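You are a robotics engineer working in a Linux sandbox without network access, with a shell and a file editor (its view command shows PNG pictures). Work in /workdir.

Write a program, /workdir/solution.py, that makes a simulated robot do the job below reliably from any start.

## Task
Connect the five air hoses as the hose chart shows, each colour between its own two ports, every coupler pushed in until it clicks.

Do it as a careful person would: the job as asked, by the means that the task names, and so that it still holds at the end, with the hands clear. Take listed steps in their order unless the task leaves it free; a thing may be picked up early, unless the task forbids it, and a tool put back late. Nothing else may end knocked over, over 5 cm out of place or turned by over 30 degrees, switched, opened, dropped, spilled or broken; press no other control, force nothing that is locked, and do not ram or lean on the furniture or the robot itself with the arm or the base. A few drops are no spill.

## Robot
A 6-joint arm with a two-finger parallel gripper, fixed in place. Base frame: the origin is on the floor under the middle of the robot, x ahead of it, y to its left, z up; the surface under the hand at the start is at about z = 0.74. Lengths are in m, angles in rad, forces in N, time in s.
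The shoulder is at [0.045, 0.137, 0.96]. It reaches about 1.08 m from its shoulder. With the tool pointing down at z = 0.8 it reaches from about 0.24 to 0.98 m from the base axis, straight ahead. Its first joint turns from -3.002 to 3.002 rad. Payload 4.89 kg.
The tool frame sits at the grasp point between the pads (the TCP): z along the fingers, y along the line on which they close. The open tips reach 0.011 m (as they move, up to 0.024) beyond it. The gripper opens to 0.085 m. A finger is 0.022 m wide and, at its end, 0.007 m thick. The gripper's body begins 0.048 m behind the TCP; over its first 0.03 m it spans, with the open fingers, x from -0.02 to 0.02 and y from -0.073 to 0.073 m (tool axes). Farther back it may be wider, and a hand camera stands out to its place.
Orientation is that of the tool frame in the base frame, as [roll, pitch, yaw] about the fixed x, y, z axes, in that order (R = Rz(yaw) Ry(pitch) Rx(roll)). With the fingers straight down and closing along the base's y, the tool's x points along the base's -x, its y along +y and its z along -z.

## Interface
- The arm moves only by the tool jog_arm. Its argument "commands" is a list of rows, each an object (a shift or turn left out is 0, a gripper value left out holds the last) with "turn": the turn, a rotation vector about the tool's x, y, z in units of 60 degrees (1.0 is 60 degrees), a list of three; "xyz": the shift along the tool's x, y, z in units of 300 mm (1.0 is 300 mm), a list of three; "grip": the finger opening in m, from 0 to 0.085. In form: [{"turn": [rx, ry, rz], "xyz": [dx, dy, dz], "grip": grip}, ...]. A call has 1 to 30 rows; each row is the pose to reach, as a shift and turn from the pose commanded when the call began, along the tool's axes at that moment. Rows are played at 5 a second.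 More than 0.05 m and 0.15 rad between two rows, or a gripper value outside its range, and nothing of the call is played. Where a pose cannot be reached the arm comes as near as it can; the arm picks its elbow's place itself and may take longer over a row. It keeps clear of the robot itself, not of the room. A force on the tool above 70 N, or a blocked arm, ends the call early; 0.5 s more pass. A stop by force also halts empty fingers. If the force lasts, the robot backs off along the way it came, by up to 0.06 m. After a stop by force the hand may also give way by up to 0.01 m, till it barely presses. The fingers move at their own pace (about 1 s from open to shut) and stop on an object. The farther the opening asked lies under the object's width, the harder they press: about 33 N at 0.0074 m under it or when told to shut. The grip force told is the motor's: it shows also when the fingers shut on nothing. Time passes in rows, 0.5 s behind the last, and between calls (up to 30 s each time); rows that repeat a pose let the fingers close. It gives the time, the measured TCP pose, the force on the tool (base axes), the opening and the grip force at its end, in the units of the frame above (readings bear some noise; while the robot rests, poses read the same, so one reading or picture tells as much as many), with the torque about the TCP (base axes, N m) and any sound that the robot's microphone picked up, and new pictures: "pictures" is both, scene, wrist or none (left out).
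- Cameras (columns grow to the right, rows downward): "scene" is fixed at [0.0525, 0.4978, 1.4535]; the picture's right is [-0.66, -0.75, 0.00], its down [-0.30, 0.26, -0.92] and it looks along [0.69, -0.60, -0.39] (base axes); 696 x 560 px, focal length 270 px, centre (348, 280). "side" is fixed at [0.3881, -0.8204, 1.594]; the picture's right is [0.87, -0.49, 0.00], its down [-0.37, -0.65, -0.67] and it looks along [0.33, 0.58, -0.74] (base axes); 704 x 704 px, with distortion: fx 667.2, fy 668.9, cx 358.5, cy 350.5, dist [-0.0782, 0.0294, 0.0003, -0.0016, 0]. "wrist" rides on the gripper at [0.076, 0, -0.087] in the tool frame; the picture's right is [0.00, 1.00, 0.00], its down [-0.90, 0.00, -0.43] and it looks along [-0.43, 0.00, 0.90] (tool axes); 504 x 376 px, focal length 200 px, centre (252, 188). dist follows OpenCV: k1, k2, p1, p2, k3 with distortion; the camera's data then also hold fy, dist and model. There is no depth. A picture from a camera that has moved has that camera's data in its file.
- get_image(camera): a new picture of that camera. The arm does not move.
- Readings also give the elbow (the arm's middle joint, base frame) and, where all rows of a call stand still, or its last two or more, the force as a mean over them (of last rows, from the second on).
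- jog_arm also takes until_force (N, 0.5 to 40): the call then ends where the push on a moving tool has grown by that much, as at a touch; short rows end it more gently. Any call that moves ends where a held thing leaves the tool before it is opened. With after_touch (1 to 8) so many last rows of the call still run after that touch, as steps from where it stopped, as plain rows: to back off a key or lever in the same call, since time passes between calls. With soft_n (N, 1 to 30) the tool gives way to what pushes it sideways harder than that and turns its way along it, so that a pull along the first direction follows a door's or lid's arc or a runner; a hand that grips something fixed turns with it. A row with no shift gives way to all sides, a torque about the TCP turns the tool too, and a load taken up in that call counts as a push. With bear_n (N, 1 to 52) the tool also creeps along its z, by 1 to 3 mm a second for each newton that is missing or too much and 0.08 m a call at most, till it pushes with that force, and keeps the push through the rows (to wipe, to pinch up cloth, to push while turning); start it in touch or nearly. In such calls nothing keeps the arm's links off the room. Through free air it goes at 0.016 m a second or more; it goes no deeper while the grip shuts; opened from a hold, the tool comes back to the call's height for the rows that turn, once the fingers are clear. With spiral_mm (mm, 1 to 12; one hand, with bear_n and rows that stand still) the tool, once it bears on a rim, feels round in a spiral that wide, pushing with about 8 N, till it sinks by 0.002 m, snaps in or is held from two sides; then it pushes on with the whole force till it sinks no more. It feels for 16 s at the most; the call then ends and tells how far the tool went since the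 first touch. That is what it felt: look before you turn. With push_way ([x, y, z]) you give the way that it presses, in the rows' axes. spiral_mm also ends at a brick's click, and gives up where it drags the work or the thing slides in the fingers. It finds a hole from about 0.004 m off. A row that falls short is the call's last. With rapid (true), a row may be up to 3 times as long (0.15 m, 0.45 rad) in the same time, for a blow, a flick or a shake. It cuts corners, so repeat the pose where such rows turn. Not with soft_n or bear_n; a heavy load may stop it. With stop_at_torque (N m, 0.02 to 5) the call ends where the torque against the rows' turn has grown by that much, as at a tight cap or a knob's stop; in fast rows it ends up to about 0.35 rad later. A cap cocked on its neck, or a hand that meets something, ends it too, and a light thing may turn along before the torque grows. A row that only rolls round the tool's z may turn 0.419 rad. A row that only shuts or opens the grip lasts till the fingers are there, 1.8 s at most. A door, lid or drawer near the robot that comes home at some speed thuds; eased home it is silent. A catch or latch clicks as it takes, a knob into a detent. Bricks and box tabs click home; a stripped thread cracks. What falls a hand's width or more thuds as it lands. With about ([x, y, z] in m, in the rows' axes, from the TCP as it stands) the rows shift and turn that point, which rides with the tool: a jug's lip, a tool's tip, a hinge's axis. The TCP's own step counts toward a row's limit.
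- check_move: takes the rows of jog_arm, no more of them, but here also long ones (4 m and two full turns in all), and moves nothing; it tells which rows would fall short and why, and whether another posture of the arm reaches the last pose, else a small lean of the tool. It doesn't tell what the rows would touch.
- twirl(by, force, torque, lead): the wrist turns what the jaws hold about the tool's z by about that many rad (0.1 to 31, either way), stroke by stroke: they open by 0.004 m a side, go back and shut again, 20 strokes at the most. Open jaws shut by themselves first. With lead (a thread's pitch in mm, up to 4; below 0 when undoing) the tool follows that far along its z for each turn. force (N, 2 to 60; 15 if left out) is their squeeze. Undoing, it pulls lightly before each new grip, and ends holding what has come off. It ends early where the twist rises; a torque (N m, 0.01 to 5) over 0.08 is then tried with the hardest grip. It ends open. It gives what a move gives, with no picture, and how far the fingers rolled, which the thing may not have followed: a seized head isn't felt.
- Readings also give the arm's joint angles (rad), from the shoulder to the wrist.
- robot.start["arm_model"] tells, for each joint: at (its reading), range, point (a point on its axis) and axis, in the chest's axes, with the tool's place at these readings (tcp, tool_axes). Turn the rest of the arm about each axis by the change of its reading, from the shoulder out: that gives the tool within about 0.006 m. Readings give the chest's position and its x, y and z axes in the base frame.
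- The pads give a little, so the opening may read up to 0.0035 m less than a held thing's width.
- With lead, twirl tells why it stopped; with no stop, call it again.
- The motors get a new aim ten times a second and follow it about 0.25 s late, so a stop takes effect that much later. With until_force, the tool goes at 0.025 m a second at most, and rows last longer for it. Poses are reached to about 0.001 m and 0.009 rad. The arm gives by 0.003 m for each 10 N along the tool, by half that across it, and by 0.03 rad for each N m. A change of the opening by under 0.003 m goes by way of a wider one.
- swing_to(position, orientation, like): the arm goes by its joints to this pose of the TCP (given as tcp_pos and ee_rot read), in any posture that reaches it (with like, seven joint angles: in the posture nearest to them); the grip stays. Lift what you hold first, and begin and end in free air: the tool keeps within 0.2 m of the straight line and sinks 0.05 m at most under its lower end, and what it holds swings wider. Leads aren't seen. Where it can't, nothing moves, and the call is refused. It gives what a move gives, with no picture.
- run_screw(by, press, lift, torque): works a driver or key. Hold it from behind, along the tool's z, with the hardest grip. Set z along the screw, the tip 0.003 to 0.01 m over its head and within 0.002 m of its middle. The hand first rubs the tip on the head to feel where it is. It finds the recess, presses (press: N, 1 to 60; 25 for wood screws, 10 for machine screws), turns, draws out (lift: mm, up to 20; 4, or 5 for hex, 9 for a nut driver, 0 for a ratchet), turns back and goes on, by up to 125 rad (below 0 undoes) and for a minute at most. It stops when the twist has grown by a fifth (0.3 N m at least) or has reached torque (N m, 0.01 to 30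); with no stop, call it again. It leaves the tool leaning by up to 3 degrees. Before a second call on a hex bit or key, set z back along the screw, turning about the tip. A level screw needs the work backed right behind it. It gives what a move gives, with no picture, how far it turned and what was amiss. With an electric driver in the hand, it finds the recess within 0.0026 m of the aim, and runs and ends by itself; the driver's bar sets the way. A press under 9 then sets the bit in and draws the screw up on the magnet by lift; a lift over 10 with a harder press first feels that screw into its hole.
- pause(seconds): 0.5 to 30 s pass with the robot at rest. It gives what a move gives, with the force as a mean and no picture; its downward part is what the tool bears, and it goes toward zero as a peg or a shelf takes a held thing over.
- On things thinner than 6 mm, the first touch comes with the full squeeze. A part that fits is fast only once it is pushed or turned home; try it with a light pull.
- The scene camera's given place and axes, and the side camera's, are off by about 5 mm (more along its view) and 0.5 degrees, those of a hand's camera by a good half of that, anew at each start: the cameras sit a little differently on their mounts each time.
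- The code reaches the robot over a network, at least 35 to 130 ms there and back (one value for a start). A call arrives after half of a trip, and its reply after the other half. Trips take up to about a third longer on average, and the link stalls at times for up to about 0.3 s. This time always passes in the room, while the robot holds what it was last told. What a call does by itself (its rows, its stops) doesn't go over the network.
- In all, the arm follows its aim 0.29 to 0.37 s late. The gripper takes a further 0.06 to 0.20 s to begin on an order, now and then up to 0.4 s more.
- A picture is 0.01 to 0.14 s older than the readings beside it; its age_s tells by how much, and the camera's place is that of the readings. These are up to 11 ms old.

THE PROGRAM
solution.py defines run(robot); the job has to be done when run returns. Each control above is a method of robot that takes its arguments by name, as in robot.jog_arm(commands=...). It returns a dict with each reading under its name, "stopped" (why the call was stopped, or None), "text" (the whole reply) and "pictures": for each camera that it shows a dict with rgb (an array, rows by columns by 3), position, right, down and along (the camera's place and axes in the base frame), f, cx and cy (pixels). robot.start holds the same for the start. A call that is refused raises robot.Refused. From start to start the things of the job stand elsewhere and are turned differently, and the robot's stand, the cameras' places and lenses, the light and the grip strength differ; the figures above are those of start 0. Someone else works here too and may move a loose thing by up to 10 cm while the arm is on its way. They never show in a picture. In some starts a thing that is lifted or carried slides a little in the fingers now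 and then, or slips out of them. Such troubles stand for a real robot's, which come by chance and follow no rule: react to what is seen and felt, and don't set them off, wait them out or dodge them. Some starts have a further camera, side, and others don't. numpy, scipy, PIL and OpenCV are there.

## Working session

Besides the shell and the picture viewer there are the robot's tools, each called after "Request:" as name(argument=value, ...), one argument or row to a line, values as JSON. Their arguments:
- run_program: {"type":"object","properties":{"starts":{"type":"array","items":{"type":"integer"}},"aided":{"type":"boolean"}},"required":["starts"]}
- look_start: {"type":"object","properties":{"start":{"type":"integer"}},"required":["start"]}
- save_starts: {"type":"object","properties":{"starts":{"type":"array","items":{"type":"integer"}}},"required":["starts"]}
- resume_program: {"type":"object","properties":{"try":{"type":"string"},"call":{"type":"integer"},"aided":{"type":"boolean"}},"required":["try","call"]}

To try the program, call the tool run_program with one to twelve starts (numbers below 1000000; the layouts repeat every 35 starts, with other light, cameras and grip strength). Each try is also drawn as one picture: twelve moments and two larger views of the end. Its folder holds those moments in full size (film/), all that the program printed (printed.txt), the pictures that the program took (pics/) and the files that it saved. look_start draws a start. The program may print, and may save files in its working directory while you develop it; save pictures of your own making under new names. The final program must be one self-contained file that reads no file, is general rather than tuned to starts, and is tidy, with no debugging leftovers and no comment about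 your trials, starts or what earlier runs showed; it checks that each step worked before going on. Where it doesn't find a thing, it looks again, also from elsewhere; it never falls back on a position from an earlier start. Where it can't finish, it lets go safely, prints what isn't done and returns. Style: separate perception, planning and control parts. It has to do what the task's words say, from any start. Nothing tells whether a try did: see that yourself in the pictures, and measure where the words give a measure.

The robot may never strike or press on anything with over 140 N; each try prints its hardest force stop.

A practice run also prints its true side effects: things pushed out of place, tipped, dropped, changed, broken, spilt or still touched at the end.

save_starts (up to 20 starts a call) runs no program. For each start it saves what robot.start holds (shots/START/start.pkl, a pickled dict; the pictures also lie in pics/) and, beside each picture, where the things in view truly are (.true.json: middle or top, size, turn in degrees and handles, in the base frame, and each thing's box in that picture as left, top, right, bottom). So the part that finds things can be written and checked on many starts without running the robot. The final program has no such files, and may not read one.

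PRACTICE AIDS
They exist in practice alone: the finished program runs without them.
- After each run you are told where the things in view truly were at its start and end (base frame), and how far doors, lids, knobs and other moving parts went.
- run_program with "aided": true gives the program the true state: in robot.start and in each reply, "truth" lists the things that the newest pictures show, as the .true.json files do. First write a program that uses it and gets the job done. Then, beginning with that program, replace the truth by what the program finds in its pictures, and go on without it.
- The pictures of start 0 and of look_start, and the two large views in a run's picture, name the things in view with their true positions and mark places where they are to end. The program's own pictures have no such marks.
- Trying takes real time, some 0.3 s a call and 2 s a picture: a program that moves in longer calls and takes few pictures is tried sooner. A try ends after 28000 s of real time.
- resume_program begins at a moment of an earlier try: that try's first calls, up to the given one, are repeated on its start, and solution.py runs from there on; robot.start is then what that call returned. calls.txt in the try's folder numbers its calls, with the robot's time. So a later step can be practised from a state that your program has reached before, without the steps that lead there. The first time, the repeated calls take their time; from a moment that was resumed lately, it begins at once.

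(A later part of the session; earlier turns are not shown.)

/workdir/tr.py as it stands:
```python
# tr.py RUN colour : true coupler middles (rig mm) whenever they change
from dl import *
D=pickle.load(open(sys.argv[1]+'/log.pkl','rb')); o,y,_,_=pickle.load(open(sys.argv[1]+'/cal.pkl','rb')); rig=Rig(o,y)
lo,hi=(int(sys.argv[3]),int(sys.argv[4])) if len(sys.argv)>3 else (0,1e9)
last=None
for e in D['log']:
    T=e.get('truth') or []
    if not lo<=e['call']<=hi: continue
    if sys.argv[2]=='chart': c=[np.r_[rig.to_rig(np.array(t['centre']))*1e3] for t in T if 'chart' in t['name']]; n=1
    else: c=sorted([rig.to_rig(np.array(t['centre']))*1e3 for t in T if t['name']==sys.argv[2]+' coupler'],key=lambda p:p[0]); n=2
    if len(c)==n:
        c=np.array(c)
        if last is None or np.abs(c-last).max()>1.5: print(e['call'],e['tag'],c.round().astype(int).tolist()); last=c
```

Request:
run_program(
  starts=[214,216,219,222,228,230,231,232,235,236,237,238],
  aided=true,
)

```text
start 214: the program ran to its end; ended at 1209 s after 683 calls; force stops 0; side effects: none; picture: runs/019_start214/film.png
truly, at the start (base frame, m): blue hose middle [0.611, -0.224, 0.745]; blue coupler middle [0.66, -0.078, 0.747], turned 155.0 degrees; blue coupler middle [0.557, -0.368, 0.748], turned -112.0 degrees; red hose middle [0.791, -0.178, 0.752]; red coupler middle [0.806, 0.029, 0.747], turned -5.0 degrees; red coupler middle [0.764, -0.383, 0.749], turned 163.0 degrees; yellow hose middle [0.838, -0.168, 0.743]; yellow coupler middle [0.863, 0.122, 0.747], turned -179.0 degrees; yellow coupler middle [0.791, -0.457, 0.747], turned 176.0 degrees; green hose middle [0.573, -0.247, 0.744]; green coupler middle [0.57, -0.064, 0.747], turned 179.0 degrees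; green coupler middle [0.575, -0.431, 0.747], turned 177.0 degrees; black hose middle [0.824, -0.239, 0.745]; black coupler middle [0.788, -0.044, 0.747], turned -176.0 degrees; black coupler middle [0.855, -0.435, 0.747], turned -177.0 degrees
truly, at the end (base frame, m): blue hose middle [0.735, -0.14, 0.888]; blue coupler middle [0.726, -0.1, 0.805], turned 0.0 degrees; blue coupler middle [0.727, -0.168, 0.805], turned 179.0 degrees; red hose middle [0.74, -0.107, 0.9]; red coupler middle [0.727, 0.01, 0.805], turned 90.0 degrees; red coupler middle [0.727, -0.204, 0.805], turned 48.0 degrees; yellow hose middle [0.705, -0.078, 0.808]; yellow coupler middle [0.727, -0.276, 0.805], turned 1.0 degrees; yellow coupler middle [0.727, 0.12, 0.805], turned -135.0 degrees; green hose middle [0.745, -0.323, 0.895]; green coupler middle [0.727, -0.24, 0.805], turned 0.0 degrees; green coupler middle [0.727, -0.385, 0.805], turned 138.0 degrees; black hose middle [0.738, -0.414, 0.901]; black coupler middle [0.727, -0.312, 0.805], turned -89.0 degrees; black coupler middle [0.727, -0.495, 0.805], turned -161.0 degrees

start 216: the program ran to its end; ended at 1346 s after 719 calls; force stops 0; side effects: none; picture: runs/019_start216/film.png
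truly, at the start (base frame, m): blue hose middle [0.425, -0.186, 0.744]; blue coupler middle [0.439, -0.033, 0.747], turned 175.0 degrees; blue coupler middle [0.41, -0.338, 0.747], turned 175.0 degrees; red hose middle [0.718, -0.184, 0.751]; red coupler middle [0.735, 0.023, 0.747], turned 173.0 degrees; red coupler middle [0.722, -0.392, 0.747], turned 1.0 degrees; yellow hose middle [0.706, -0.238, 0.744]; yellow coupler middle [0.675, 0.048, 0.747], turned 173.0 degrees; yellow coupler middle [0.788, -0.518, 0.747], turned 12.0 degrees; green hose middle [0.475, -0.264, 0.744]; green coupler middle [0.538, -0.092, 0.747], turned 160.0 degrees; green coupler middle [0.411, -0.436, 0.747], turned 160.0 degrees; black hose middle [0.689, -0.329, 0.747]; black coupler middle [0.753, -0.141, 0.747], turned -25.0 degrees; black coupler middle [0.645, -0.523, 0.747], turned 174.0 degrees
truly, at the end (base frame, m): blue hose middle [0.592, -0.127, 0.886]; blue coupler middle [0.576, -0.1, 0.805], turned -30.0 degrees; blue coupler middle [0.577, -0.168, 0.805], turned -179.0 degrees; red hose middle [0.606, -0.104, 0.893]; red coupler middle [0.577, 0.01, 0.805], turned 135.0 degrees; red coupler middle [0.577, -0.204, 0.805], turned 3.0 degrees; yellow hose middle [0.575, -0.092, 0.852]; yellow coupler middle [0.577, 0.12, 0.805], turned -46.0 degrees; yellow coupler middle [0.577, -0.276, 0.805], turned -179.0 degrees; green hose middle [0.601, -0.308, 0.893]; green coupler middle [0.577, -0.24, 0.805], turned -4.0 degrees; green coupler middle [0.577, -0.385, 0.805], turned -178.0 degrees; black hose middle [0.586, -0.412, 0.901]; black coupler middle [0.577, -0.312, 0.805], turned 135.0 degrees; black coupler middle [0.576, -0.495, 0.805], turned -21.0 degrees

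start 219: the program ran to its end; ended at 1147 s after 647 calls; force stops 0; side effects: none; picture: runs/019_start219/film.png
truly, at the start (base frame, m): blue hose middle [0.572, -0.214, 0.746]; blue coupler middle [0.516, -0.072, 0.747], turned -102.0 degrees; blue coupler middle [0.612, -0.363, 0.747], turned -160.0 degrees; red hose middle [0.788, -0.208, 0.743]; red coupler middle [0.803, -0.001, 0.747], turned 175.0 degrees; red coupler middle [0.735, -0.408, 0.747], turned 152.0 degrees; yellow hose middle [0.807, -0.199, 0.743]; yellow coupler middle [0.837, 0.093, 0.747], turned 172.0 degrees; yellow coupler middle [0.743, -0.484, 0.747], turned 157.0 degrees; green hose middle [0.563, -0.225, 0.744]; green coupler middle [0.582, -0.043, 0.747], turned 177.0 degrees; green coupler middle [0.54, -0.407, 0.747], turned 175.0 degrees; black hose middle [0.823, -0.391, 0.744]; black coupler middle [0.886, -0.203, 0.747], turned 158.0 degrees; black coupler middle [0.758, -0.579, 0.747], turned 158.0 degrees
truly, at the end (base frame, m): blue hose middle [0.694, -0.14, 0.885]; blue coupler middle [0.676, -0.1, 0.805], turned 0.0 degrees; blue coupler middle [0.677, -0.168, 0.805], turned 151.0 degrees; red hose middle [0.704, -0.112, 0.89]; red coupler middle [0.677, 0.01, 0.805], turned 0.0 degrees; red coupler middle [0.677, -0.204, 0.805], turned 137.0 degrees; yellow hose middle [0.671, -0.071, 0.85]; yellow coupler middle [0.677, -0.276, 0.805], turned 0.0 degrees; yellow coupler middle [0.677, 0.12, 0.805], turned -136.0 degrees; green hose middle [0.696, -0.322, 0.894]; green coupler middle [0.677, -0.24, 0.805], turned 0.0 degrees; green coupler middle [0.677, -0.385, 0.805], turned 139.0 degrees; black hose middle [0.683, -0.416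, 0.901]; black coupler middle [0.677, -0.312, 0.805], turned 0.0 degrees; black coupler middle [0.676, -0.495, 0.806], turned 93.0 degrees

start 222: the program ran to its end; ended at 1291 s after 706 calls; force stops 0; side effects: none; picture: runs/019_start222/film.png
truly, at the start (base frame, m): blue hose middle [0.641, -0.239, 0.744]; blue coupler middle [0.623, -0.086, 0.747], turned -173.0 degrees; blue coupler middle [0.658, -0.391, 0.747], turned -173.0 degrees; red hose middle [0.84, -0.155, 0.745]; red coupler middle [0.861, 0.052, 0.747], turned 117.0 degrees; red coupler middle [0.792, -0.357, 0.748], turned -173.0 degrees; yellow hose middle [0.832, -0.264, 0.743]; yellow coupler middle [0.822, 0.029, 0.747], turned 177.0 degrees; yellow coupler middle [0.84, -0.558, 0.747], turned 178.0 degrees; green hose middle [0.586, -0.353, 0.744]; green coupler middle [0.617, -0.172, 0.747], turned 170.0 degrees; green coupler middle [0.553, -0.534, 0.747], turned 170.0 degrees; black hose middle [0.81, -0.424, 0.743]; black coupler middle [0.783, -0.227, 0.747], turned -178.0 degrees; black coupler middle [0.835, -0.621, 0.747], turned -175.0 degrees
truly, at the end (base frame, m): blue hose middle [0.735, -0.192, 0.888]; blue coupler middle [0.726, -0.15, 0.805], turned 1.0 degrees; blue coupler middle [0.727, -0.218, 0.805], turned 136.0 degrees; red hose middle [0.746, -0.158, 0.899]; red coupler middle [0.727, -0.04, 0.805], turned 0.0 degrees; red coupler middle [0.727, -0.254, 0.805], turned 135.0 degrees; yellow hose middle [0.723, -0.152, 0.842]; yellow coupler middle [0.726, -0.326, 0.805], turned 0.0 degrees; yellow coupler middle [0.727, 0.07, 0.805], turned 135.0 degrees; green hose middle [0.756, -0.376, 0.887]; green coupler middle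 [0.727, -0.29, 0.805], turned 0.0 degrees; green coupler middle [0.727, -0.435, 0.805], turned 138.0 degrees; black hose middle [0.746, -0.446, 0.895]; black coupler middle [0.727, -0.362, 0.805], turned -180.0 degrees; black coupler middle [0.726, -0.545, 0.805], turned 45.0 degrees

start 228: the program ran to its end; ended at 1348 s after 717 calls; force stops 0; side effects: none; picture: runs/019_start228/film.png
truly, at the start (base frame, m): blue hose middle [0.515, -0.11, 0.744]; blue coupler middle [0.492, 0.041, 0.747], turned -171.0 degrees; blue coupler middle [0.537, -0.262, 0.747], turned -171.0 degrees; red hose middle [0.817, -0.086, 0.743]; red coupler middle [0.874, 0.114, 0.747], turned 162.0 degrees; red coupler middle [0.764, -0.288, 0.747], turned 162.0 degrees; yellow hose middle [0.749, -0.074, 0.743]; yellow coupler middle [0.747, 0.22, 0.747], turned 177.0 degrees; yellow coupler middle [0.749, -0.367, 0.747], turned 178.0 degrees; green hose middle [0.561, -0.186, 0.744]; green coupler middle [0.569, -0.003, 0.747], turned 177.0 degrees; green coupler middle [0.552, -0.37, 0.747], turned 177.0 degrees; black hose middle [0.807, -0.222, 0.744]; black coupler middle [0.795, -0.027, 0.748], turned -77.0 degrees; black coupler middle [0.785, -0.419, 0.747], turned 168.0 degrees
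truly, at the end (base frame, m): blue hose middle [0.693, -0.09, 0.885]; blue coupler middle [0.676, -0.05, 0.805], turned -1.0 degrees; blue coupler middle [0.677, -0.118, 0.805], turned 145.0 degrees; red hose middle [0.702, -0.058, 0.895]; red coupler middle [0.677, 0.06, 0.805], turned 1.0 degrees; red coupler middle [0.677, -0.154, 0.805], turned 134.0 degrees; yellow hose middle [0.654, -0.028, 0.808]; yellow coupler middle [0.677, -0.226, 0.805], turned 1.0 degrees; yellow coupler middle [0.677, 0.17, 0.805], turned -136.0 degrees; green hose middle [0.697, -0.273, 0.894]; green coupler middle [0.677, -0.19, 0.805], turned 0.0 degrees; green coupler middle [0.677, -0.335, 0.805], turned 139.0 degrees; black hose middle [0.685, -0.364, 0.901]; black coupler middle [0.677, -0.262, 0.805], turned 0.0 degrees; black coupler middle [0.676, -0.445, 0.805], turned 92.0 degrees

start 230: the program ran to its end; ended at 1357 s after 743 calls; force stops 0; side effects: none; picture: runs/019_start230/film.png
truly, at the start (base frame, m): blue hose middle [0.507, -0.108, 0.744]; blue coupler middle [0.487, 0.044, 0.747], turned -172.0 degrees; blue coupler middle [0.525, -0.261, 0.747], turned -172.0 degrees; red hose middle [0.767, -0.199, 0.743]; red coupler middle [0.749, 0.009, 0.747], turned -178.0 degrees; red coupler middle [0.783, -0.407, 0.747], turned -178.0 degrees; yellow hose middle [0.71, -0.213, 0.743]; yellow coupler middle [0.736, 0.079, 0.747], turned 173.0 degrees; yellow coupler middle [0.683, -0.506, 0.747], turned 173.0 degrees; green hose middle [0.477, -0.374, 0.744]; green coupler middle [0.454, -0.192, 0.747], turned -173.0 degrees; green coupler middle [0.499, -0.556, 0.747], turned -173.0 degrees; black hose middle [0.734, -0.287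, 0.743]; black coupler middle [0.745, -0.089, 0.747], turned 175.0 degrees; black coupler middle [0.721, -0.485, 0.747], turned 175.0 degrees; hose chart middle [0.92, -0.107, 0.873], turned -76.0 degrees
truly, at the end (base frame, m): blue hose middle [0.594, -0.134, 0.885]; blue coupler middle [0.576, -0.1, 0.805], turned 0.0 degrees; blue coupler middle [0.577, -0.168, 0.805], turned -165.0 degrees; red hose middle [0.608, -0.099, 0.893]; red coupler middle [0.577, 0.01, 0.805], turned 0.0 degrees; red coupler middle [0.576, -0.204, 0.805], turned 179.0 degrees; yellow hose middle [0.65, 0.165, 0.743]; yellow coupler middle [0.461, 0.371, 0.747], turned -139.0 degrees; yellow coupler middle [0.673, -0.08, 0.747], turned 140.0 degrees; green hose middle [0.607, -0.305, 0.889]; green coupler middle [0.577, -0.24, 0.805], turned 0.0 degrees; green coupler middle [0.577, -0.385, 0.805], turned -180.0 degrees; black hose middle [0.604, -0.397, 0.889]; black coupler middle [0.577, -0.312, 0.805], turned 89.0 degrees; black coupler middle [0.576, -0.495, 0.805], turned 180.0 degrees
Not done: the yellow hose is not connected to KICKER A.
Not done: the yellow hose is not connected to VALVE 3.

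start 231: the program ran to its end; ended at 1182 s after 658 calls; force stops 0; side effects: none; picture: runs/019_start231/film.png
truly, at the start (base frame, m): blue hose middle [0.574, -0.115, 0.744]; blue coupler middle [0.544, 0.036, 0.747], turned -168.0 degrees; blue coupler middle [0.603, -0.265, 0.747], turned -168.0 degrees; red hose middle [0.809, -0.201, 0.745]; red coupler middle [0.824, 0.007, 0.747], turned 171.0 degrees; red coupler middle [0.781, -0.408, 0.748], turned -100.0 degrees; yellow hose middle [0.787, -0.246, 0.744]; yellow coupler middle [0.759, 0.044, 0.747], turned 177.0 degrees; yellow coupler middle [0.882, -0.516, 0.747], turned -129.0 degrees; green hose middle [0.559, -0.381, 0.744]; green coupler middle [0.52, -0.202, 0.747], turned -168.0 degrees; green coupler middle [0.596, -0.561, 0.747], turned -168.0 degrees; black hose middle [0.8, -0.405, 0.743]; black coupler middle [0.825, -0.208, 0.747], turned 171.0 degrees; black coupler middle [0.773, -0.602, 0.747], turned 168.0 degrees
truly, at the end (base frame, m): blue hose middle [0.685, -0.193, 0.887]; blue coupler middle [0.676, -0.15, 0.805], turned 1.0 degrees; blue coupler middle [0.676, -0.218, 0.805], turned 116.0 degrees; red hose middle [0.696, -0.158, 0.898]; red coupler middle [0.677, -0.04, 0.805], turned 0.0 degrees; red coupler middle [0.677, -0.254, 0.805], turned 136.0 degrees; yellow hose middle [0.67, -0.12, 0.848]; yellow coupler middle [0.677, -0.326, 0.805], turned 1.0 degrees; yellow coupler middle [0.676, 0.07, 0.805], turned -138.0 degrees; green hose middle [0.699, -0.373, 0.894]; green coupler middle [0.677, -0.29, 0.805], turned -2.0 degrees; green coupler middle [0.677, -0.435, 0.805], turned 140.0 degrees; black hose middle [0.686, -0.462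, 0.901]; black coupler middle [0.677, -0.362, 0.805], turned 44.0 degrees; black coupler middle [0.676, -0.545, 0.805], turned 90.0 degrees

start 232: the program ran to its end; ended at 1246 s after 685 calls; force stops 0; side effects: none; picture: runs/019_start232/film.png
truly, at the start (base frame, m): blue hose middle [0.508, -0.11, 0.744]; blue coupler middle [0.509, 0.042, 0.747], turned -178.0 degrees; blue coupler middle [0.483, -0.261, 0.747], turned 163.0 degrees; red hose middle [0.865, -0.112, 0.747]; red coupler middle [0.87, 0.094, 0.747], turned 172.0 degrees; red coupler middle [0.906, -0.316, 0.747], turned 13.0 degrees; yellow hose middle [0.784, -0.124, 0.743]; yellow coupler middle [0.766, 0.169, 0.747], turned -178.0 degrees; yellow coupler middle [0.8, -0.417, 0.747], turned -178.0 degrees; green hose middle [0.542, -0.245, 0.744]; green coupler middle [0.552, -0.061, 0.747], turned 169.0 degrees; green coupler middle [0.529, -0.428, 0.747], turned 170.0 degrees; black hose middle [0.86, -0.199, 0.745]; black coupler middle [0.84, -0.002, 0.748], turned -98.0 degrees; black coupler middle [0.87, -0.397, 0.747], turned -179.0 degrees
truly, at the end (base frame, m): blue hose middle [0.685, -0.021, 0.886]; blue coupler middle [0.676, 0.0, 0.805], turned 46.0 degrees; blue coupler middle [0.677, -0.068, 0.805], turned -180.0 degrees; red hose middle [0.708, -0.013, 0.889]; red coupler middle [0.677, 0.11, 0.805], turned -45.0 degrees; red coupler middle [0.677, -0.104, 0.805], turned -177.0 degrees; yellow hose middle [0.674, -0.01, 0.842]; yellow coupler middle [0.676, -0.176, 0.805], turned 0.0 degrees; yellow coupler middle [0.677, 0.22, 0.805], turned 90.0 degrees; green hose middle [0.695, -0.202, 0.895]; green coupler middle [0.677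, -0.14, 0.805], turned 34.0 degrees; green coupler middle [0.677, -0.285, 0.805], turned -180.0 degrees; black hose middle [0.695, -0.314, 0.9]; black coupler middle [0.677, -0.212, 0.805], turned 0.0 degrees; black coupler middle [0.678, -0.395, 0.807], turned 135.0 degrees

start 235: the program ran to its end; ended at 1167 s after 657 calls; force stops 0; side effects: none; picture: runs/019_start235/film.png
truly, at the start (base frame, m): blue hose middle [0.615, -0.005, 0.744]; blue coupler middle [0.642, 0.146, 0.747], turned 171.0 degrees; blue coupler middle [0.586, -0.156, 0.747], turned 170.0 degrees; red hose middle [0.849, 0.024, 0.743]; red coupler middle [0.853, 0.232, 0.747], turned 175.0 degrees; red coupler middle [0.85, -0.185, 0.747], turned 180.0 degrees; yellow hose middle [0.838, -0.165, 0.743]; yellow coupler middle [0.813, 0.127, 0.747], turned -178.0 degrees; yellow coupler middle [0.861, -0.458, 0.747], turned -178.0 degrees; green hose middle [0.625, -0.129, 0.745]; green coupler middle [0.594, 0.052, 0.748], turned -78.0 degrees; green coupler middle [0.644, -0.311, 0.747], turned -175.0 degrees; black hose middle [0.894, -0.153, 0.743]; black coupler middle [0.909, 0.045, 0.747], turned 174.0 degrees; black coupler middle [0.878, -0.351, 0.747], turned 174.0 degrees
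truly, at the end (base frame, m): blue hose middle [0.736, -0.022, 0.886]; blue coupler middle [0.726, 0.0, 0.805], turned 34.0 degrees; blue coupler middle [0.727, -0.068, 0.805], turned -179.0 degrees; red hose middle [0.755, -0.009, 0.894]; red coupler middle [0.727, 0.11, 0.805], turned 0.0 degrees; red coupler middle [0.727, -0.104, 0.805], turned 137.0 degrees; yellow hose middle [0.762, 0.028, 0.911]; yellow coupler middle [0.727, -0.176, 0.805], turned 0.0 degrees; yellow coupler middle [0.727, 0.22, 0.805], turned 179.0 degrees; green hose middle [0.751, -0.2, 0.892]; green coupler middle [0.727, -0.14, 0.805], turned -2.0 degrees; green coupler middle [0.727, -0.285, 0.805], turned -133.0 degrees; black hose middle [0.742, -0.315, 0.899]; black coupler middle [0.727, -0.212, 0.805], turned 0.0 degrees; black coupler middle [0.727, -0.395, 0.806], turned 134.0 degrees

start 236: the program ran to its end; ended at 1048 s after 583 calls; force stops 0; side effects: none; picture: runs/019_start236/film.png
truly, at the start (base frame, m): blue hose middle [0.516, -0.175, 0.745]; blue coupler middle [0.484, -0.025, 0.747], turned -171.0 degrees; blue coupler middle [0.547, -0.326, 0.748], turned -79.0 degrees; red hose middle [0.784, -0.086, 0.745]; red coupler middle [0.838, 0.115, 0.748], turned -17.0 degrees; red coupler middle [0.743, -0.289, 0.748], turned 171.0 degrees; yellow hose middle [0.733, -0.269, 0.744]; yellow coupler middle [0.786, 0.019, 0.748], turned -135.0 degrees; yellow coupler middle [0.666, -0.554, 0.747], turned 164.0 degrees; green hose middle [0.531, -0.29, 0.744]; green coupler middle [0.568, -0.11, 0.747], turned 167.0 degrees; green coupler middle [0.492, -0.469, 0.747], turned 167.0 degrees; black hose middle [0.825, -0.259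, 0.743]; black coupler middle [0.846, -0.061, 0.747], turned 172.0 degrees; black coupler middle [0.802, -0.456, 0.747], turned 172.0 degrees
truly, at the end (base frame, m): blue hose middle [0.644, -0.136, 0.886]; blue coupler middle [0.626, -0.1, 0.805], turned -1.0 degrees; blue coupler middle [0.627, -0.168, 0.805], turned 178.0 degrees; red hose middle [0.663, -0.103, 0.888]; red coupler middle [0.627, 0.01, 0.805], turned 0.0 degrees; red coupler middle [0.627, -0.204, 0.805], turned 156.0 degrees; yellow hose middle [0.47, 0.148, 0.746]; yellow coupler middle [0.542, -0.133, 0.748], turned -155.0 degrees; green hose middle [0.646, -0.302, 0.895]; green coupler middle [0.627, -0.24, 0.805], turned 41.0 degrees; green coupler middle [0.627, -0.385, 0.805], turned 179.0 degrees; black hose middle [0.641, -0.414, 0.9]; black coupler middle [0.627, -0.312, 0.805], turned -1.0 degrees; black coupler middle [0.627, -0.495, 0.805], turned 132.0 degrees
Not done: the yellow hose is not connected to KICKER A.
Not done: the yellow hose is not connected to VALVE 3.

start 237: the program ran to its end; ended at 1187 s after 658 calls; force stops 0; side effects: none; picture: runs/019_start237/film.png
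truly, at the start (base frame, m): blue hose middle [0.654, -0.248, 0.744]; blue coupler middle [0.647, -0.095, 0.747], turned -177.0 degrees; blue coupler middle [0.661, -0.402, 0.747], turned -177.0 degrees; red hose middle [0.87, -0.199, 0.745]; red coupler middle [0.888, 0.008, 0.747], turned 172.0 degrees; red coupler middle [0.846, -0.406, 0.752], turned -157.0 degrees; yellow hose middle [0.829, -0.225, 0.743]; yellow coupler middle [0.849, 0.067, 0.747], turned 178.0 degrees; yellow coupler middle [0.799, -0.516, 0.747], turned -174.0 degrees; green hose middle [0.566, -0.347, 0.744]; green coupler middle [0.541, -0.166, 0.747], turned -173.0 degrees; green coupler middle [0.59, -0.529, 0.747], turned -173.0 degrees; black hose middle [0.822, -0.314, 0.745]; black coupler middle [0.763, -0.124, 0.747], turned -163.0 degrees; black coupler middle [0.886, -0.501, 0.747], turned -166.0 degrees
truly, at the end (base frame, m): blue hose middle [0.735, -0.19, 0.888]; blue coupler middle [0.726, -0.15, 0.805], turned -2.0 degrees; blue coupler middle [0.727, -0.218, 0.805], turned -179.0 degrees; red hose middle [0.755, -0.159, 0.893]; red coupler middle [0.727, -0.04, 0.805], turned 0.0 degrees; red coupler middle [0.727, -0.254, 0.805], turned 138.0 degrees; yellow hose middle [0.729, -0.115, 0.857]; yellow coupler middle [0.727, -0.326, 0.805], turned 1.0 degrees; yellow coupler middle [0.727, 0.07, 0.805], turned -135.0 degrees; green hose middle [0.745, -0.371, 0.895]; green coupler middle [0.727, -0.29, 0.805], turned 0.0 degrees; green coupler middle [0.727, -0.435, 0.805], turned 136.0 degrees; black hose middle [0.731, -0.463, 0.902]; black coupler middle [0.727, -0.362, 0.805], turned 90.0 degrees; black coupler middle [0.727, -0.545, 0.805], turned 43.0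 degrees

start 238: the program ran to its end; ended at 1194 s after 637 calls; force stops 0; side effects: none; picture: runs/019_start238/film.png
truly, at the start (base frame, m): blue hose middle [0.523, -0.088, 0.744]; blue coupler middle [0.512, 0.066, 0.747], turned -175.0 degrees; blue coupler middle [0.532, -0.241, 0.747], turned -175.0 degrees; red hose middle [0.807, -0.152, 0.747]; red coupler middle [0.832, 0.054, 0.747], turned 168.0 degrees; red coupler middle [0.754, -0.353, 0.748], turned -111.0 degrees; yellow hose middle [0.801, -0.231, 0.745]; yellow coupler middle [0.773, 0.061, 0.747], turned -175.0 degrees; yellow coupler middle [0.851, -0.521, 0.747], turned 7.0 degrees; green hose middle [0.555, -0.182, 0.744]; green coupler middle [0.574, 0.0, 0.747], turned 174.0 degrees; green coupler middle [0.534, -0.365, 0.747], turned 173.0 degrees; black hose middle [0.827, -0.255, 0.746]; black coupler middle [0.856, -0.059, 0.748], turned -97.0 degrees; black coupler middle [0.793, -0.451, 0.747], turned -35.0 degrees
truly, at the end (base frame, m): blue hose middle [0.693, -0.091, 0.885]; blue coupler middle [0.676, -0.05, 0.805], turned 0.0 degrees; blue coupler middle [0.677, -0.118, 0.805], turned 145.0 degrees; red hose middle [0.7, -0.058, 0.897]; red coupler middle [0.677, 0.06, 0.805], turned 0.0 degrees; red coupler middle [0.677, -0.154, 0.805], turned 138.0 degrees; yellow hose middle [0.692, -0.016, 0.897]; yellow coupler middle [0.677, -0.226, 0.805], turned -89.0 degrees; yellow coupler middle [0.677, 0.17, 0.805], turned -45.0 degrees; green hose middle [0.694, -0.272, 0.895]; green coupler middle [0.677, -0.19, 0.805], turned 0.0 degrees; green coupler middle [0.677, -0.335, 0.805], turned 147.0 degrees; black hose middle [0.686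, -0.362, 0.901]; black coupler middle [0.677, -0.262, 0.805], turned 180.0 degrees; black coupler middle [0.677, -0.445, 0.805], turned -80.0 degrees
```

```bash
cd /workdir; cat ev.py; python ev.py runs/019_start230 runs/019_start236 | cut -c1-220
```

```text
# ev.py RUNDIR... : compact event list
import sys,re
for d in sys.argv[1:]:
    out=[]; sp=0
    for l in open(d+'/log.txt'):
        w=l.split()
        if len(w)<3: continue
        if w[2]=='PLUG': out.append(f"{w[3][:3]}{w[4]}@{w[0]}"); sp=0
        elif w[2]=='TOW': out.append(f"tow{w[3][3:6]}{w[5][-2]}@{w[0]}")
        elif w[2]=='SETBACK': out.append(f"[{w[0]} {' '.join(w[3:])[-30:]}]")
        elif w[2]=='grip_in_port': out.append(f"GRIP{w[4]}{w[-1][0]}@{w[0]}")
        elif w[2]=='FOLLOW':
            if 'SPIRAL' in l:
                if sp or 'snap' not in l: out.append('sp'+'+-'['snap' not in l])
                sp+=1
            else: out.append('STOP@'+w[0])
        elif w[2]=='is_held_down' and 'False' in l: out.append('LOOSE')
        elif w[2]=='real': out.append(f't={w[1]} real={float(w[3]):.0f}')
        elif 'Error' in l: out.append(l.strip()[:100])
    print(d.split('start')[1],' '.join(out))
230 towyel7@42 towred7@75 towbla2@108 blu2@166 blu3@202 gre8@262 gre5@303 sp- [372  finger came down on something] towbla2@393 [423 a hose cannot be got at] [442 a hose cannot be got at] [461 a hose cannot be got at] bla
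236 towyel7@42 towred7@76 towbla7@109 blu2@166 blu3@203 gre8@265 gre5@305 bla7@369 bla9@406 red1@477 red4@515 [542 a hose cannot be got at] [555 a hose cannot be got at] [568 a hose cannot be got at] t=1048 real=1513
```

```bash
cd /workdir && python ev.py runs/019_start* | cut -c1-400; grep -h "lines" runs/019_start230/log.txt | cut -c1-200; echo; grep -h "lines" runs/019_start236/log.txt | cut -c1-200; python tr.py runs/019_start230 yellow | head -20;  python tr.py runs/019_start236 yellow | head -20
```

```text
214 towyel7@42 towbla2@75 towred2@109 towred2@141 blu2@198 blu3@235 gre5@293 gre8@330 bla7@394 bla9@433 red1@504 red4@550 yel6@610 yel0@654 t=1209 real=1789
216 towyel7@42 towred7@76 towbla7@109 blu3@166 blu2@201 gre8@259 gre5@297 bla7@361 bla9@403 [448 r is not where it was expected] [479 r is not where it was expected] towred2@498 red1@556 red4@591 yel0@661 yel6@703 t=1340 real=1917
219 towyel7@42 towred7@75 towbla7@108 blu2@166 blu3@205 gre5@266 gre8@303 bla7@365 bla9@401 red1@477 red4@514 yel6@580 yel0@618 t=1146 real=1703
222 towyel7@42 towred7@75 towbla2@108 blu2@166 blu3@205 gre5@267 gre8@303 bla7@367 bla9@406 red1@473 red4@514 yel6@578 [607 there is no way to the coupler] GRIP6T@629 yel6@638 yel0@677 t=1291 real=1956
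228 towyel7@42 towred7@75 towbla7@108 blu2@165 blu3@202 gre5@264 gre8@301 bla7@365 bla9@403 red1@474 [503 there is no way to the coupler] GRIP1T@525 red1@533 sp- red4@585 yel6@649 yel0@686 t=1348 real=1991
230 towyel7@42 towred7@75 towbla2@108 blu2@166 blu3@202 gre8@262 gre5@303 sp- [372  finger came down on something] towbla2@393 [423 a hose cannot be got at] [442 a hose cannot be got at] [461 a hose cannot be got at] bla7@509 bla9@548 [593 r is not where it was expected] towred2@612 red1@671 red4@710 t=1357 real=1934
231 towyel7@42 towred7@75 towbla2@108 blu2@165 blu3@202 gre5@260 sp- gre8@313 bla7@382 bla9@419 red1@490 red4@527 yel6@589 yel0@628 [655 there is no way to the port] t=1182 real=1760
232 towyel7@42 towred7@74 towbla7@106 blu3@163 blu2@197 gre8@259 gre5@294 bla7@356 bla9@391 sp- red1@464 red4@501 yel6@563 [590 there is no way to the coupler] GRIP6T@612 yel6@621 yel0@656 t=1246 real=1880
235 towyel7@42 towred7@76 towbla7@108 blu3@165 blu2@206 gre8@268 gre5@310 bla7@370 bla9@409 sp- red1@480 red4@519 yel6@583 yel0@620 t=1167 real=1746
236 towyel7@42 towred7@76 towbla7@109 blu2@166 blu3@203 gre8@265 gre5@305 bla7@369 bla9@406 red1@477 red4@515 [542 a hose cannot be got at] [555 a hose cannot be got at] [568 a hose cannot be got at] t=1048 real=1513
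237 towyel7@42 towred7@75 towbla2@108 blu2@166 blu3@203 gre5@265 gre8@302 bla7@373 bla9@414 red1@484 red4@525 yel6@591 yel0@630 t=1187 real=1779
238 towyel7@42 towred7@76 towbla7@108 blu2@165 blu3@204 gre5@263 gre8@301 bla7@366 bla9@405 red1@469 red4@507 yel6@571 yel0@608 t=1194 real=1693
39 55 lines 6 ('blu', 330, [67, -86], [383, -46]) ('red', 455, [102, 174], [541, 210]) ('yel', 630, [642, 106], [27, 161]) ('gre', 395, [304, -123], [684, -80]) ('bla', 435, [619, 144], [198, 169])
72 127 lines 6 ('blu', 335, [67, -89], [387, -43]) ('red', 455, [100, 177], [539, 208]) ('yel', 630, [-217, -98], [302, 118]) ('gre', 395, [305, -121], [683, -75]) ('bla', 435, [618, 145], [195, 173])
105 198 lines 6 ('blu', 330, [67, -87], [383, -47]) ('red', 460, [-245, 55], [181, 165]) ('yel', 630, [-225, -98], [302, 119]) ('gre', 395, [304, -121], [684, -78]) ('bla', 435, [110, 162], [528, 142]
139 273 lines 6 ('blu', 330, [69, -91], [386, -45]) ('red', 405, [-343, -4], [-232, 165]) ('yel', 625, [-242, -108], [141, 76]) ('gre', 400, [304, -121], [688, -79]) ('bla', 430, [175, 56], [-226, 172
235 441 lines 6 ('red', 405, [-343, -5], [-234, 166]) ('yel', 625, [-241, -108], [141, 75]) ('gre', 400, [303, -121], [687, -78]) ('bla', 425, [176, 54], [-222, 168])
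353 640 lines 6 ('red', 405, [-342, -5], [-233, 166]) ('yel', 620, [-243, -108], [138, 80]) ('bla', 430, [176, 54], [-224, 173])
393 716 lines 6 ('red', 405, [-341, -6], [-235, 167]) ('yel', 625, [-242, -108], [142, 75]) ('bla', 435, [176, 54], [-225, 172])
423 785 lines 6 ('red', 375, [-342, -25], [-113, 190]) ('yel', 625, [-242, -108], [44, 58]) ('bla', 430, [-251, -194], [57, 63])
442 810 lines 6 ('red', 380, [-342, -25], [-116, 194]) ('yel', 625, [-243, -107], [42, 59]) ('bla', 425, [-248, -194], [56, 61])
461 835 lines 6 ('red', 380, [-342, -25], [-114, 194]) ('yel', 630, [-242, -108], [41, 54]) ('bla', 425, [-247, -192], [58, 63])
480 862 lines 6 ('red', 375, [-342, -25], [-113, 190]) ('yel', 630, [-243, -108], [41, 55]) ('bla', 425, [-249, -191], [55, 60])
581 1052 lines 6 ('red', 380, [-342, -25], [-116, 196]) ('yel', 630, [-243, -108], [206, 89])
612 1107 lines 6 ('red', 380, [-342, -25], [-113, 195]) ('yel', 625, [-243, -108], [202, 91])
642 1174 lines 6 ('red', 450, [-274, -192], [-132, 70]) ('yel', 625, [-261, -125], [202, 90])

39 57 lines 6 ('blu', 330, [139, -143], [451, -81]) ('red', 455, [420, 116], [-6, 217]) ('yel', 630, [690, 37], [90, 163]) ('gre', 400, [600, -136], [221, -54]) ('bla', 425, [589, 178], [173, 224])
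73 134 lines 6 ('blu', 335, [139, -142], [455, -79]) ('red', 455, [315, 92], [-51, 253]) ('yel', 630, [-217, -94], [321, 66]) ('gre', 395, [598, -135], [224, -51]) ('bla', 425, [588, 177], [174, 222])
106 205 lines 6 ('blu', 330, [141, -147], [452, -81]) ('red', 450, [-239, 57], [197, 103]) ('yel', 630, [-295, -137], [231, 83]) ('gre', 395, [597, -140], [225, -54]) ('bla', 425, [589, 178], [174, 22
139 284 lines 6 ('blu', 330, [140, -143], [450, -80]) ('red', 445, [-237, 55], [194, 105]) ('yel', 630, [-296, -137], [228, 85]) ('gre', 400, [599, -135], [221, -52]) ('bla', 425, [187, 124], [-228, 1
238 454 lines 6 ('red', 445, [-239, 62], [192, 105]) ('yel', 630, [-296, -137], [228, 83]) ('gre', 400, [599, -135], [221, -50]) ('bla', 425, [187, 123], [-231, 136])
340 631 lines 6 ('red', 450, [-243, 59], [194, 104]) ('yel', 630, [-295, -137], [229, 86]) ('bla', 425, [187, 121], [-229, 135])
448 819 lines 6 ('red', 450, [-238, 61], [197, 105]) ('yel', 625, [-296, -137], [227, 85])
542 996 lines 4
555 1012 lines 4
568 1028 lines 4
3  [[41, 160, 8], [626, 107, 8]]
54 tow [[-210, -81, 8], [292, 116, 8]]
87 tow [[-215, -82, 8], [292, 116, 8]]
121 tow [[-232, -93, 8], [140, 82, 8]]
405 tow [[-232, -93, 8], [48, 64, 8]]
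505 carry [[-232, -93, 8], [198, 96, 8]]
624 tow [[-250, -111, 8], [199, 96, 8]]
667 carry [[-251, -115, 8], [200, 97, 8]]
3  [[102, 159, 8], [675, 39, 7]]
55 tow [[-209, -81, 7], [309, 67, 7]]
88 tow [[-286, -124, 7], [220, 83, 8]]
473 carry [[-318, -165, 7], [254, -85, 8]]
```

```bash
cd /workdir && cat src/28_trace.py src/25_chart.py; cat mo.py
```

```text
# How much of the red, green and blue light each hose takes away.
INKS = unit(np.array([(0.9, 0.58, 0.2), (0.35, 0.9, 0.9), (0.2, 0.38, 0.95), (0.9, 0.5, 0.8), (1.0, 1.0, 1.0)]))
HUES = unit(INKS[:-1] - INKS[:-1].mean(axis=1, keepdims=True))
CELL, LINE_STEP = 0.002, 0.005


def table_ink(views, grid):
    """By the median of the views: the share of the light that things on the table take away; inf if hidden."""
    inks = []
    for view in views:
        image, pixels = view.rgb.astype(np.float32) + 2, view.project(grid)
        bare = cv2.morphologyEx(cv2.blur(image, (3, 3)), cv2.MORPH_CLOSE, np.ones((17, 17), np.uint8))
        inks.append(np.where(sample(view.plain, pixels)[..., None] > 0.9, sample(1 - image / bare, pixels), np.inf))
    inks = np.sort(inks, axis=0)
    count = np.isfinite(inks).sum(axis=0, keepdims=True)
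    middles = [np.take_along_axis(inks, index, axis=0)[0] for index in ((count - 1) // 2, count // 2)]
    return np.where(count[0] > 1, np.mean(middles, axis=0), np.inf)


def lying_hoses(views, rig):
    """For each colour, the points of the table that its hose covers.

    Pieces are joined across hidden stretches as far as it takes to make up the hose's length.
    """
    (u_low, u_high), (v_low, v_high), _ = TABLE_TOP
    u, v = np.meshgrid(np.arange(u_low + 0.015, u_high - 0.015, CELL), np.arange(v_low + 0.015, v_high - 0.1, CELL))
    grid = rig.to_base(np.stack([u, v, np.full_like(u, HOSE_RADIUS)], axis=-1))
    ink, around = table_ink(views, grid), np.ones((3, 3), bool)
    gap = np.minimum(rig.distance(grid), box_distance(rig.to_rig(grid), [ROW]))
    not_bare = ndimage.binary_dilation(ink.max(axis=-1) > 0.15, around) & (gap > 0.003)
    ink[np.isinf(ink)] = 0
    kind, black = (ink @ HUES.T).argmax(axis=-1), (ink @ INKS.T).argmax(axis=-1) == COLOURS.index("black")
    kind[black] = COLOURS.index("black")
    kind[(ink.max(axis=-1) < np.where(black, 0.38, 0.24)) | (gap < np.where(black, 0.01, 0.006))] = -1
    covered = {}
    for i, colour in enumerate(COLOURS):
        core = (kind == i) & ~ndimage.binary_dilation((kind >= 0) & (kind != i), iterations=2)
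        pieces = ndimage.label(ndimage.binary_dilation(core, around, 5, kind == i), around)[0]
        area = np.bincount(pieces[core], minlength=pieces.max() + 1) * CELL ** 2
        choices = []
        for least, reach, through in ((1e-4, 25, not_bare), (1e-4, 90, not_bare), (2e-5, 60, not_bare), (1e-4, 60, None)):
            hose = (pieces > 0) & (area[pieces] > least)
            groups = ndimage.label(ndimage.binary_dilation(hose, around, reach, through), around)[0]
            choices.append(grid[hose & (groups == np.bincount(groups[hose], minlength=1).argmax())])
        covered[colour] = min(choices, key=lambda points: max(abs(shortfall(colour, centre_line(points))), 0.025))
    return covered


def centre_line(points):
    """The line from end to end through a hose's points, or None if they are too few."""
    if len(points) < 100:
        return None
    tree = cKDTree(points)
    nodes = np.array([points[near].mean(axis=0) for near in tree.query_ball_point(points[::3], 0.008)])
    gaps = np.linalg.norm(nodes[:, None] - nodes, axis=-1) + 1e-6
    links, end = gaps * np.sqrt(1 + gaps / 0.01), 0
    for _ in range(2):
        far, before = csgraph.dijkstra(links, indices=end, return_predecessors=True)
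        end = far.argmax()
    path = [end]
    while before[path[-1]] >= 0:
        path.append(before[path[-1]])
    run = np.r_[0, np.cumsum(np.linalg.norm(np.diff(nodes[path], axis=0), axis=1))]
    line = np.array([np.interp(np.arange(0, run[-1], LINE_STEP), run, column) for column in nodes[path].T]).T
    return line if len(line) > 16 else None


def shortfall(colour, line):
    """By how much a traced line is shorter than the hose with its couplers."""
    return 1.0 if line is None else HOSE_LENGTH[colour] + 0.082 - LINE_STEP * len(line)


def begins_with_coupler(line, points):
    girth = cKDTree(points).query_ball_point(line, 0.012, return_length=True)
    return girth[4] > 1.15 * np.median(girth)


def end_coupler(colour, line, table):
    """About where the coupler lies at which the line begins."""
    axis = unit(line[1] - line[7])
    tip = line[1] + axis * (0.009 if colour == "yellow" else 0.013)
    return Coupler(colour, np.r_[tip[:2], table + BODY_RADIUS], axis, 1.0)


class Chart:
    """The leaning board. Its own coordinates: x from the middle, y up from the foot."""

    LEAN, HALF_WIDTH, LENGTH = np.radians(30), 0.21, 0.305
    LEGEND = 1e-3 * np.array([(-172.3, y) for y in (91.0, 72.5, 54.3, 36.0, 18.0)])
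    WIRES = 1e-3 * np.array([(x, 189.0) for x in (-183, -124.2, -73.6, -25, 2, 29.2, 56.5, 83.8, 126.4, 183)])

    def __init__(self, foot, yaw):
        self.foot, self.yaw = foot, yaw
        self.right, self.back, _ = turn(UP * yaw).T
        self.slope = self.back * np.sin(self.LEAN) + UP * np.cos(self.LEAN)

    def to_base(self, places):
        return self.foot + places[..., :1] * self.right + places[..., 1:] * self.slope

    def distance(self, points):
        """About the distance to the board and its stand."""
        offset = points - self.foot
        front = offset @ np.cross(self.right, self.slope)
        gaps = np.stack([np.abs(offset @ self.right) - self.HALF_WIDTH, front, -offset @ self.back,
                         offset[..., 2] - self.LENGTH * np.cos(self.LEAN), offset @ self.back - 0.2])
        return gaps.max(axis=0)

    def first_hit(self, eye, rays):
        """How many of its lengths each ray runs before it meets the board."""
        normal = np.cross(self.right, self.slope)
        run = (self.foot - eye) @ normal / (rays @ normal + 1e-9)
        offset = eye + rays * run[..., None] - self.foot
        on_board = (np.abs(offset @ self.right) < self.HALF_WIDTH) & (offset[..., 2] > 0)
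        return np.where(on_board & (run > 0) & (offset @ self.slope < self.LENGTH), run, np.inf)


def find_chart(view, table):
    """The board's place, from its legend and the ends of its lines, or None."""
    maps = [cv2.GaussianBlur(view.maps[colour], (0, 0), 1.5) for colour in COLOURS]
    lines = -np.log(cv2.GaussianBlur(view.rgb.min(axis=2).astype(np.float32), (0, 0), 0.8) + 20)
    patch = Chart.LEGEND[:, None] + np.array([(-0.013, 0), (0, 0), (0.013, 0)])
    wires = Chart.WIRES[:, None] + np.array([(0, 0), (-0.012, 0), (0.012, 0)])

    def score(chart):
        pixels = view.project(chart.to_base(patch))
        legend = np.mean([sample(image, row).mean() for image, row in zip(maps, pixels)])
        ink = sample(lines, view.project(chart.to_base(wires)))
        return legend + 2 * np.clip(ink[:, 0] - ink[:, 1:].max(axis=1), -0.1, 0.5).mean()

    _, _, stats, middles = cv2.connectedComponentsWithStats((view.maps["blue"] > 0.5).astype(np.uint8))
    charts = []
    for middle in middles[1:][stats[1:, cv2.CC_STAT_AREA] > 15]:
        for yaw in np.radians(np.arange(-140, -40, 0.7)):
            offset = Chart(UP * 0.002, yaw).to_base(Chart.LEGEND[0])
            charts.append(Chart(view.on_level(middle, table + offset[2]) - offset + UP * 0.002, yaw))
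    if not charts:
        return None
    best = max(charts, key=score)

    def nudged(x):
        return Chart(best.foot + [0.002 * x[0], 0.002 * x[1], 0], best.yaw + 0.01 * x[2])

    fit = minimize(lambda x: -score(nudged(x)), np.zeros(3), method="Nelder-Mead",
                   options={"initial_simplex": np.eye(4, 3), "maxfev": 120})
    return nudged(fit.x) if -fit.fun > 0.9 else None


def read_chart(view, chart):
    """For each colour the two ports that its line joins, or None if that isn't clear."""
    def hue(ink):
        return ink / (np.abs(ink).mean(axis=1, keepdims=True) + 1e-6) - 1

    image = view.rgb.astype(np.float32) + 1
    span = np.stack(np.meshgrid(np.linspace(-0.01, 0.01, 21), np.linspace(-0.003, 0.003, 4)), axis=-1)
    strips = sample(image, view.project(chart.to_base(Chart.WIRES[:, None, None] + span)), 1.0).mean(axis=1)
    paper = strips[:, [0, 1, 2, -3, -2, -1]].mean(axis=1)
    lines = hue((1 - strips[:, 5:-5] / paper[:, None]).sum(axis=1))
    legend = hue(1 - sample(image, view.project(chart.to_base(Chart.LEGEND))) / np.median(paper, axis=0))
    likeness = unit(lines) @ unit(legend).T
    black = np.argsort(np.linalg.norm(lines, axis=1))[:2]
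    likeness[:, COLOURS.index("black")] = -1
    likeness[black, COLOURS.index("black")] = 2
    wiring = {colour: tuple(np.flatnonzero(likeness.argmax(axis=1) == i).tolist())
              for i, colour in enumerate(COLOURS)}
    clear = likeness.max(axis=1).min() > 0.8 and all(len(ports) == 2 for ports in wiring.values())
    return wiring if clear else None


# mo.py RUN call[,call..] : true top-down sketch + mosaic of the survey ending at these calls
from dl import *
import glob
ims=[]
for a in sys.argv[1:]:
    r,calls=a.split(':'); r=glob.glob(f'runs/*{r}')[-1] if '_' in r else sorted(glob.glob(f'runs/*_start{r}'))[-1]
    D=pickle.load(open(r+'/log.pkl','rb')); o,y,sh,tw=pickle.load(open(r+'/cal.pkl','rb')); rig=Rig(o,y); chart=Chart(*pickle.load(open(r+'/chart.pkl','rb')))
    m=Mount(); m.shift,m.twist=sh,tw
    def V(e):
        p=dict(e['pictures']['wrist']); p['rgb']=cv2.imdecode(p['png'],1); return View(p,Pose(np.array(e['tcp_pos']),Rotation.from_euler('xyz',e['ee_rot']).as_matrix()),e['opening'],m)
    W=[e for e in D['log'] if 'wrist' in e['pictures']]; m.white=table_colour(V(W[0]))
    for c in calls.split(','):
        E=[e for e in W if e['tag']=='survey' and e['call']<=int(c)][-6:]; vs=[V(e) for e in E]
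        u,v=np.meshgrid(np.arange(-0.40,0.8,0.002),np.arange(0.42,-0.28,-0.002)); g=rig.to_base(np.stack([u,v,0*u+0.0025],-1)); S=[]
        for w in vs:
            w.mask(rig,chart); px=w.project(g); S.append(np.where(sample(w.plain,px)[...,None]>0.9,sample(w.rgb.astype(np.float32),px),np.nan))
        import warnings; warnings.simplefilter('ignore')
        im=np.nan_to_num(np.nanmedian(S,axis=0)/m.white*190).clip(0,255).astype(np.uint8)
        P=lambda p:(int((p[0]+0.4)/0.002),int((0.42-p[1])/0.002))
        cv2.line(im,*[P(rig.to_rig(chart.foot+s*0.21*chart.right)) for s in(-1,1)],(255,0,255),1)
        cv2.putText(im,f"{r.split('start')[1]} {E[-1]['call']}",(5,20),0,.6,(255,0,255),2); ims.append(im)
save('v/a.png',mont(ims,2))
```

```bash
cd /workdir && python mo.py 230:39,105,139,423 236:448,542
```

```text
(no output)
```

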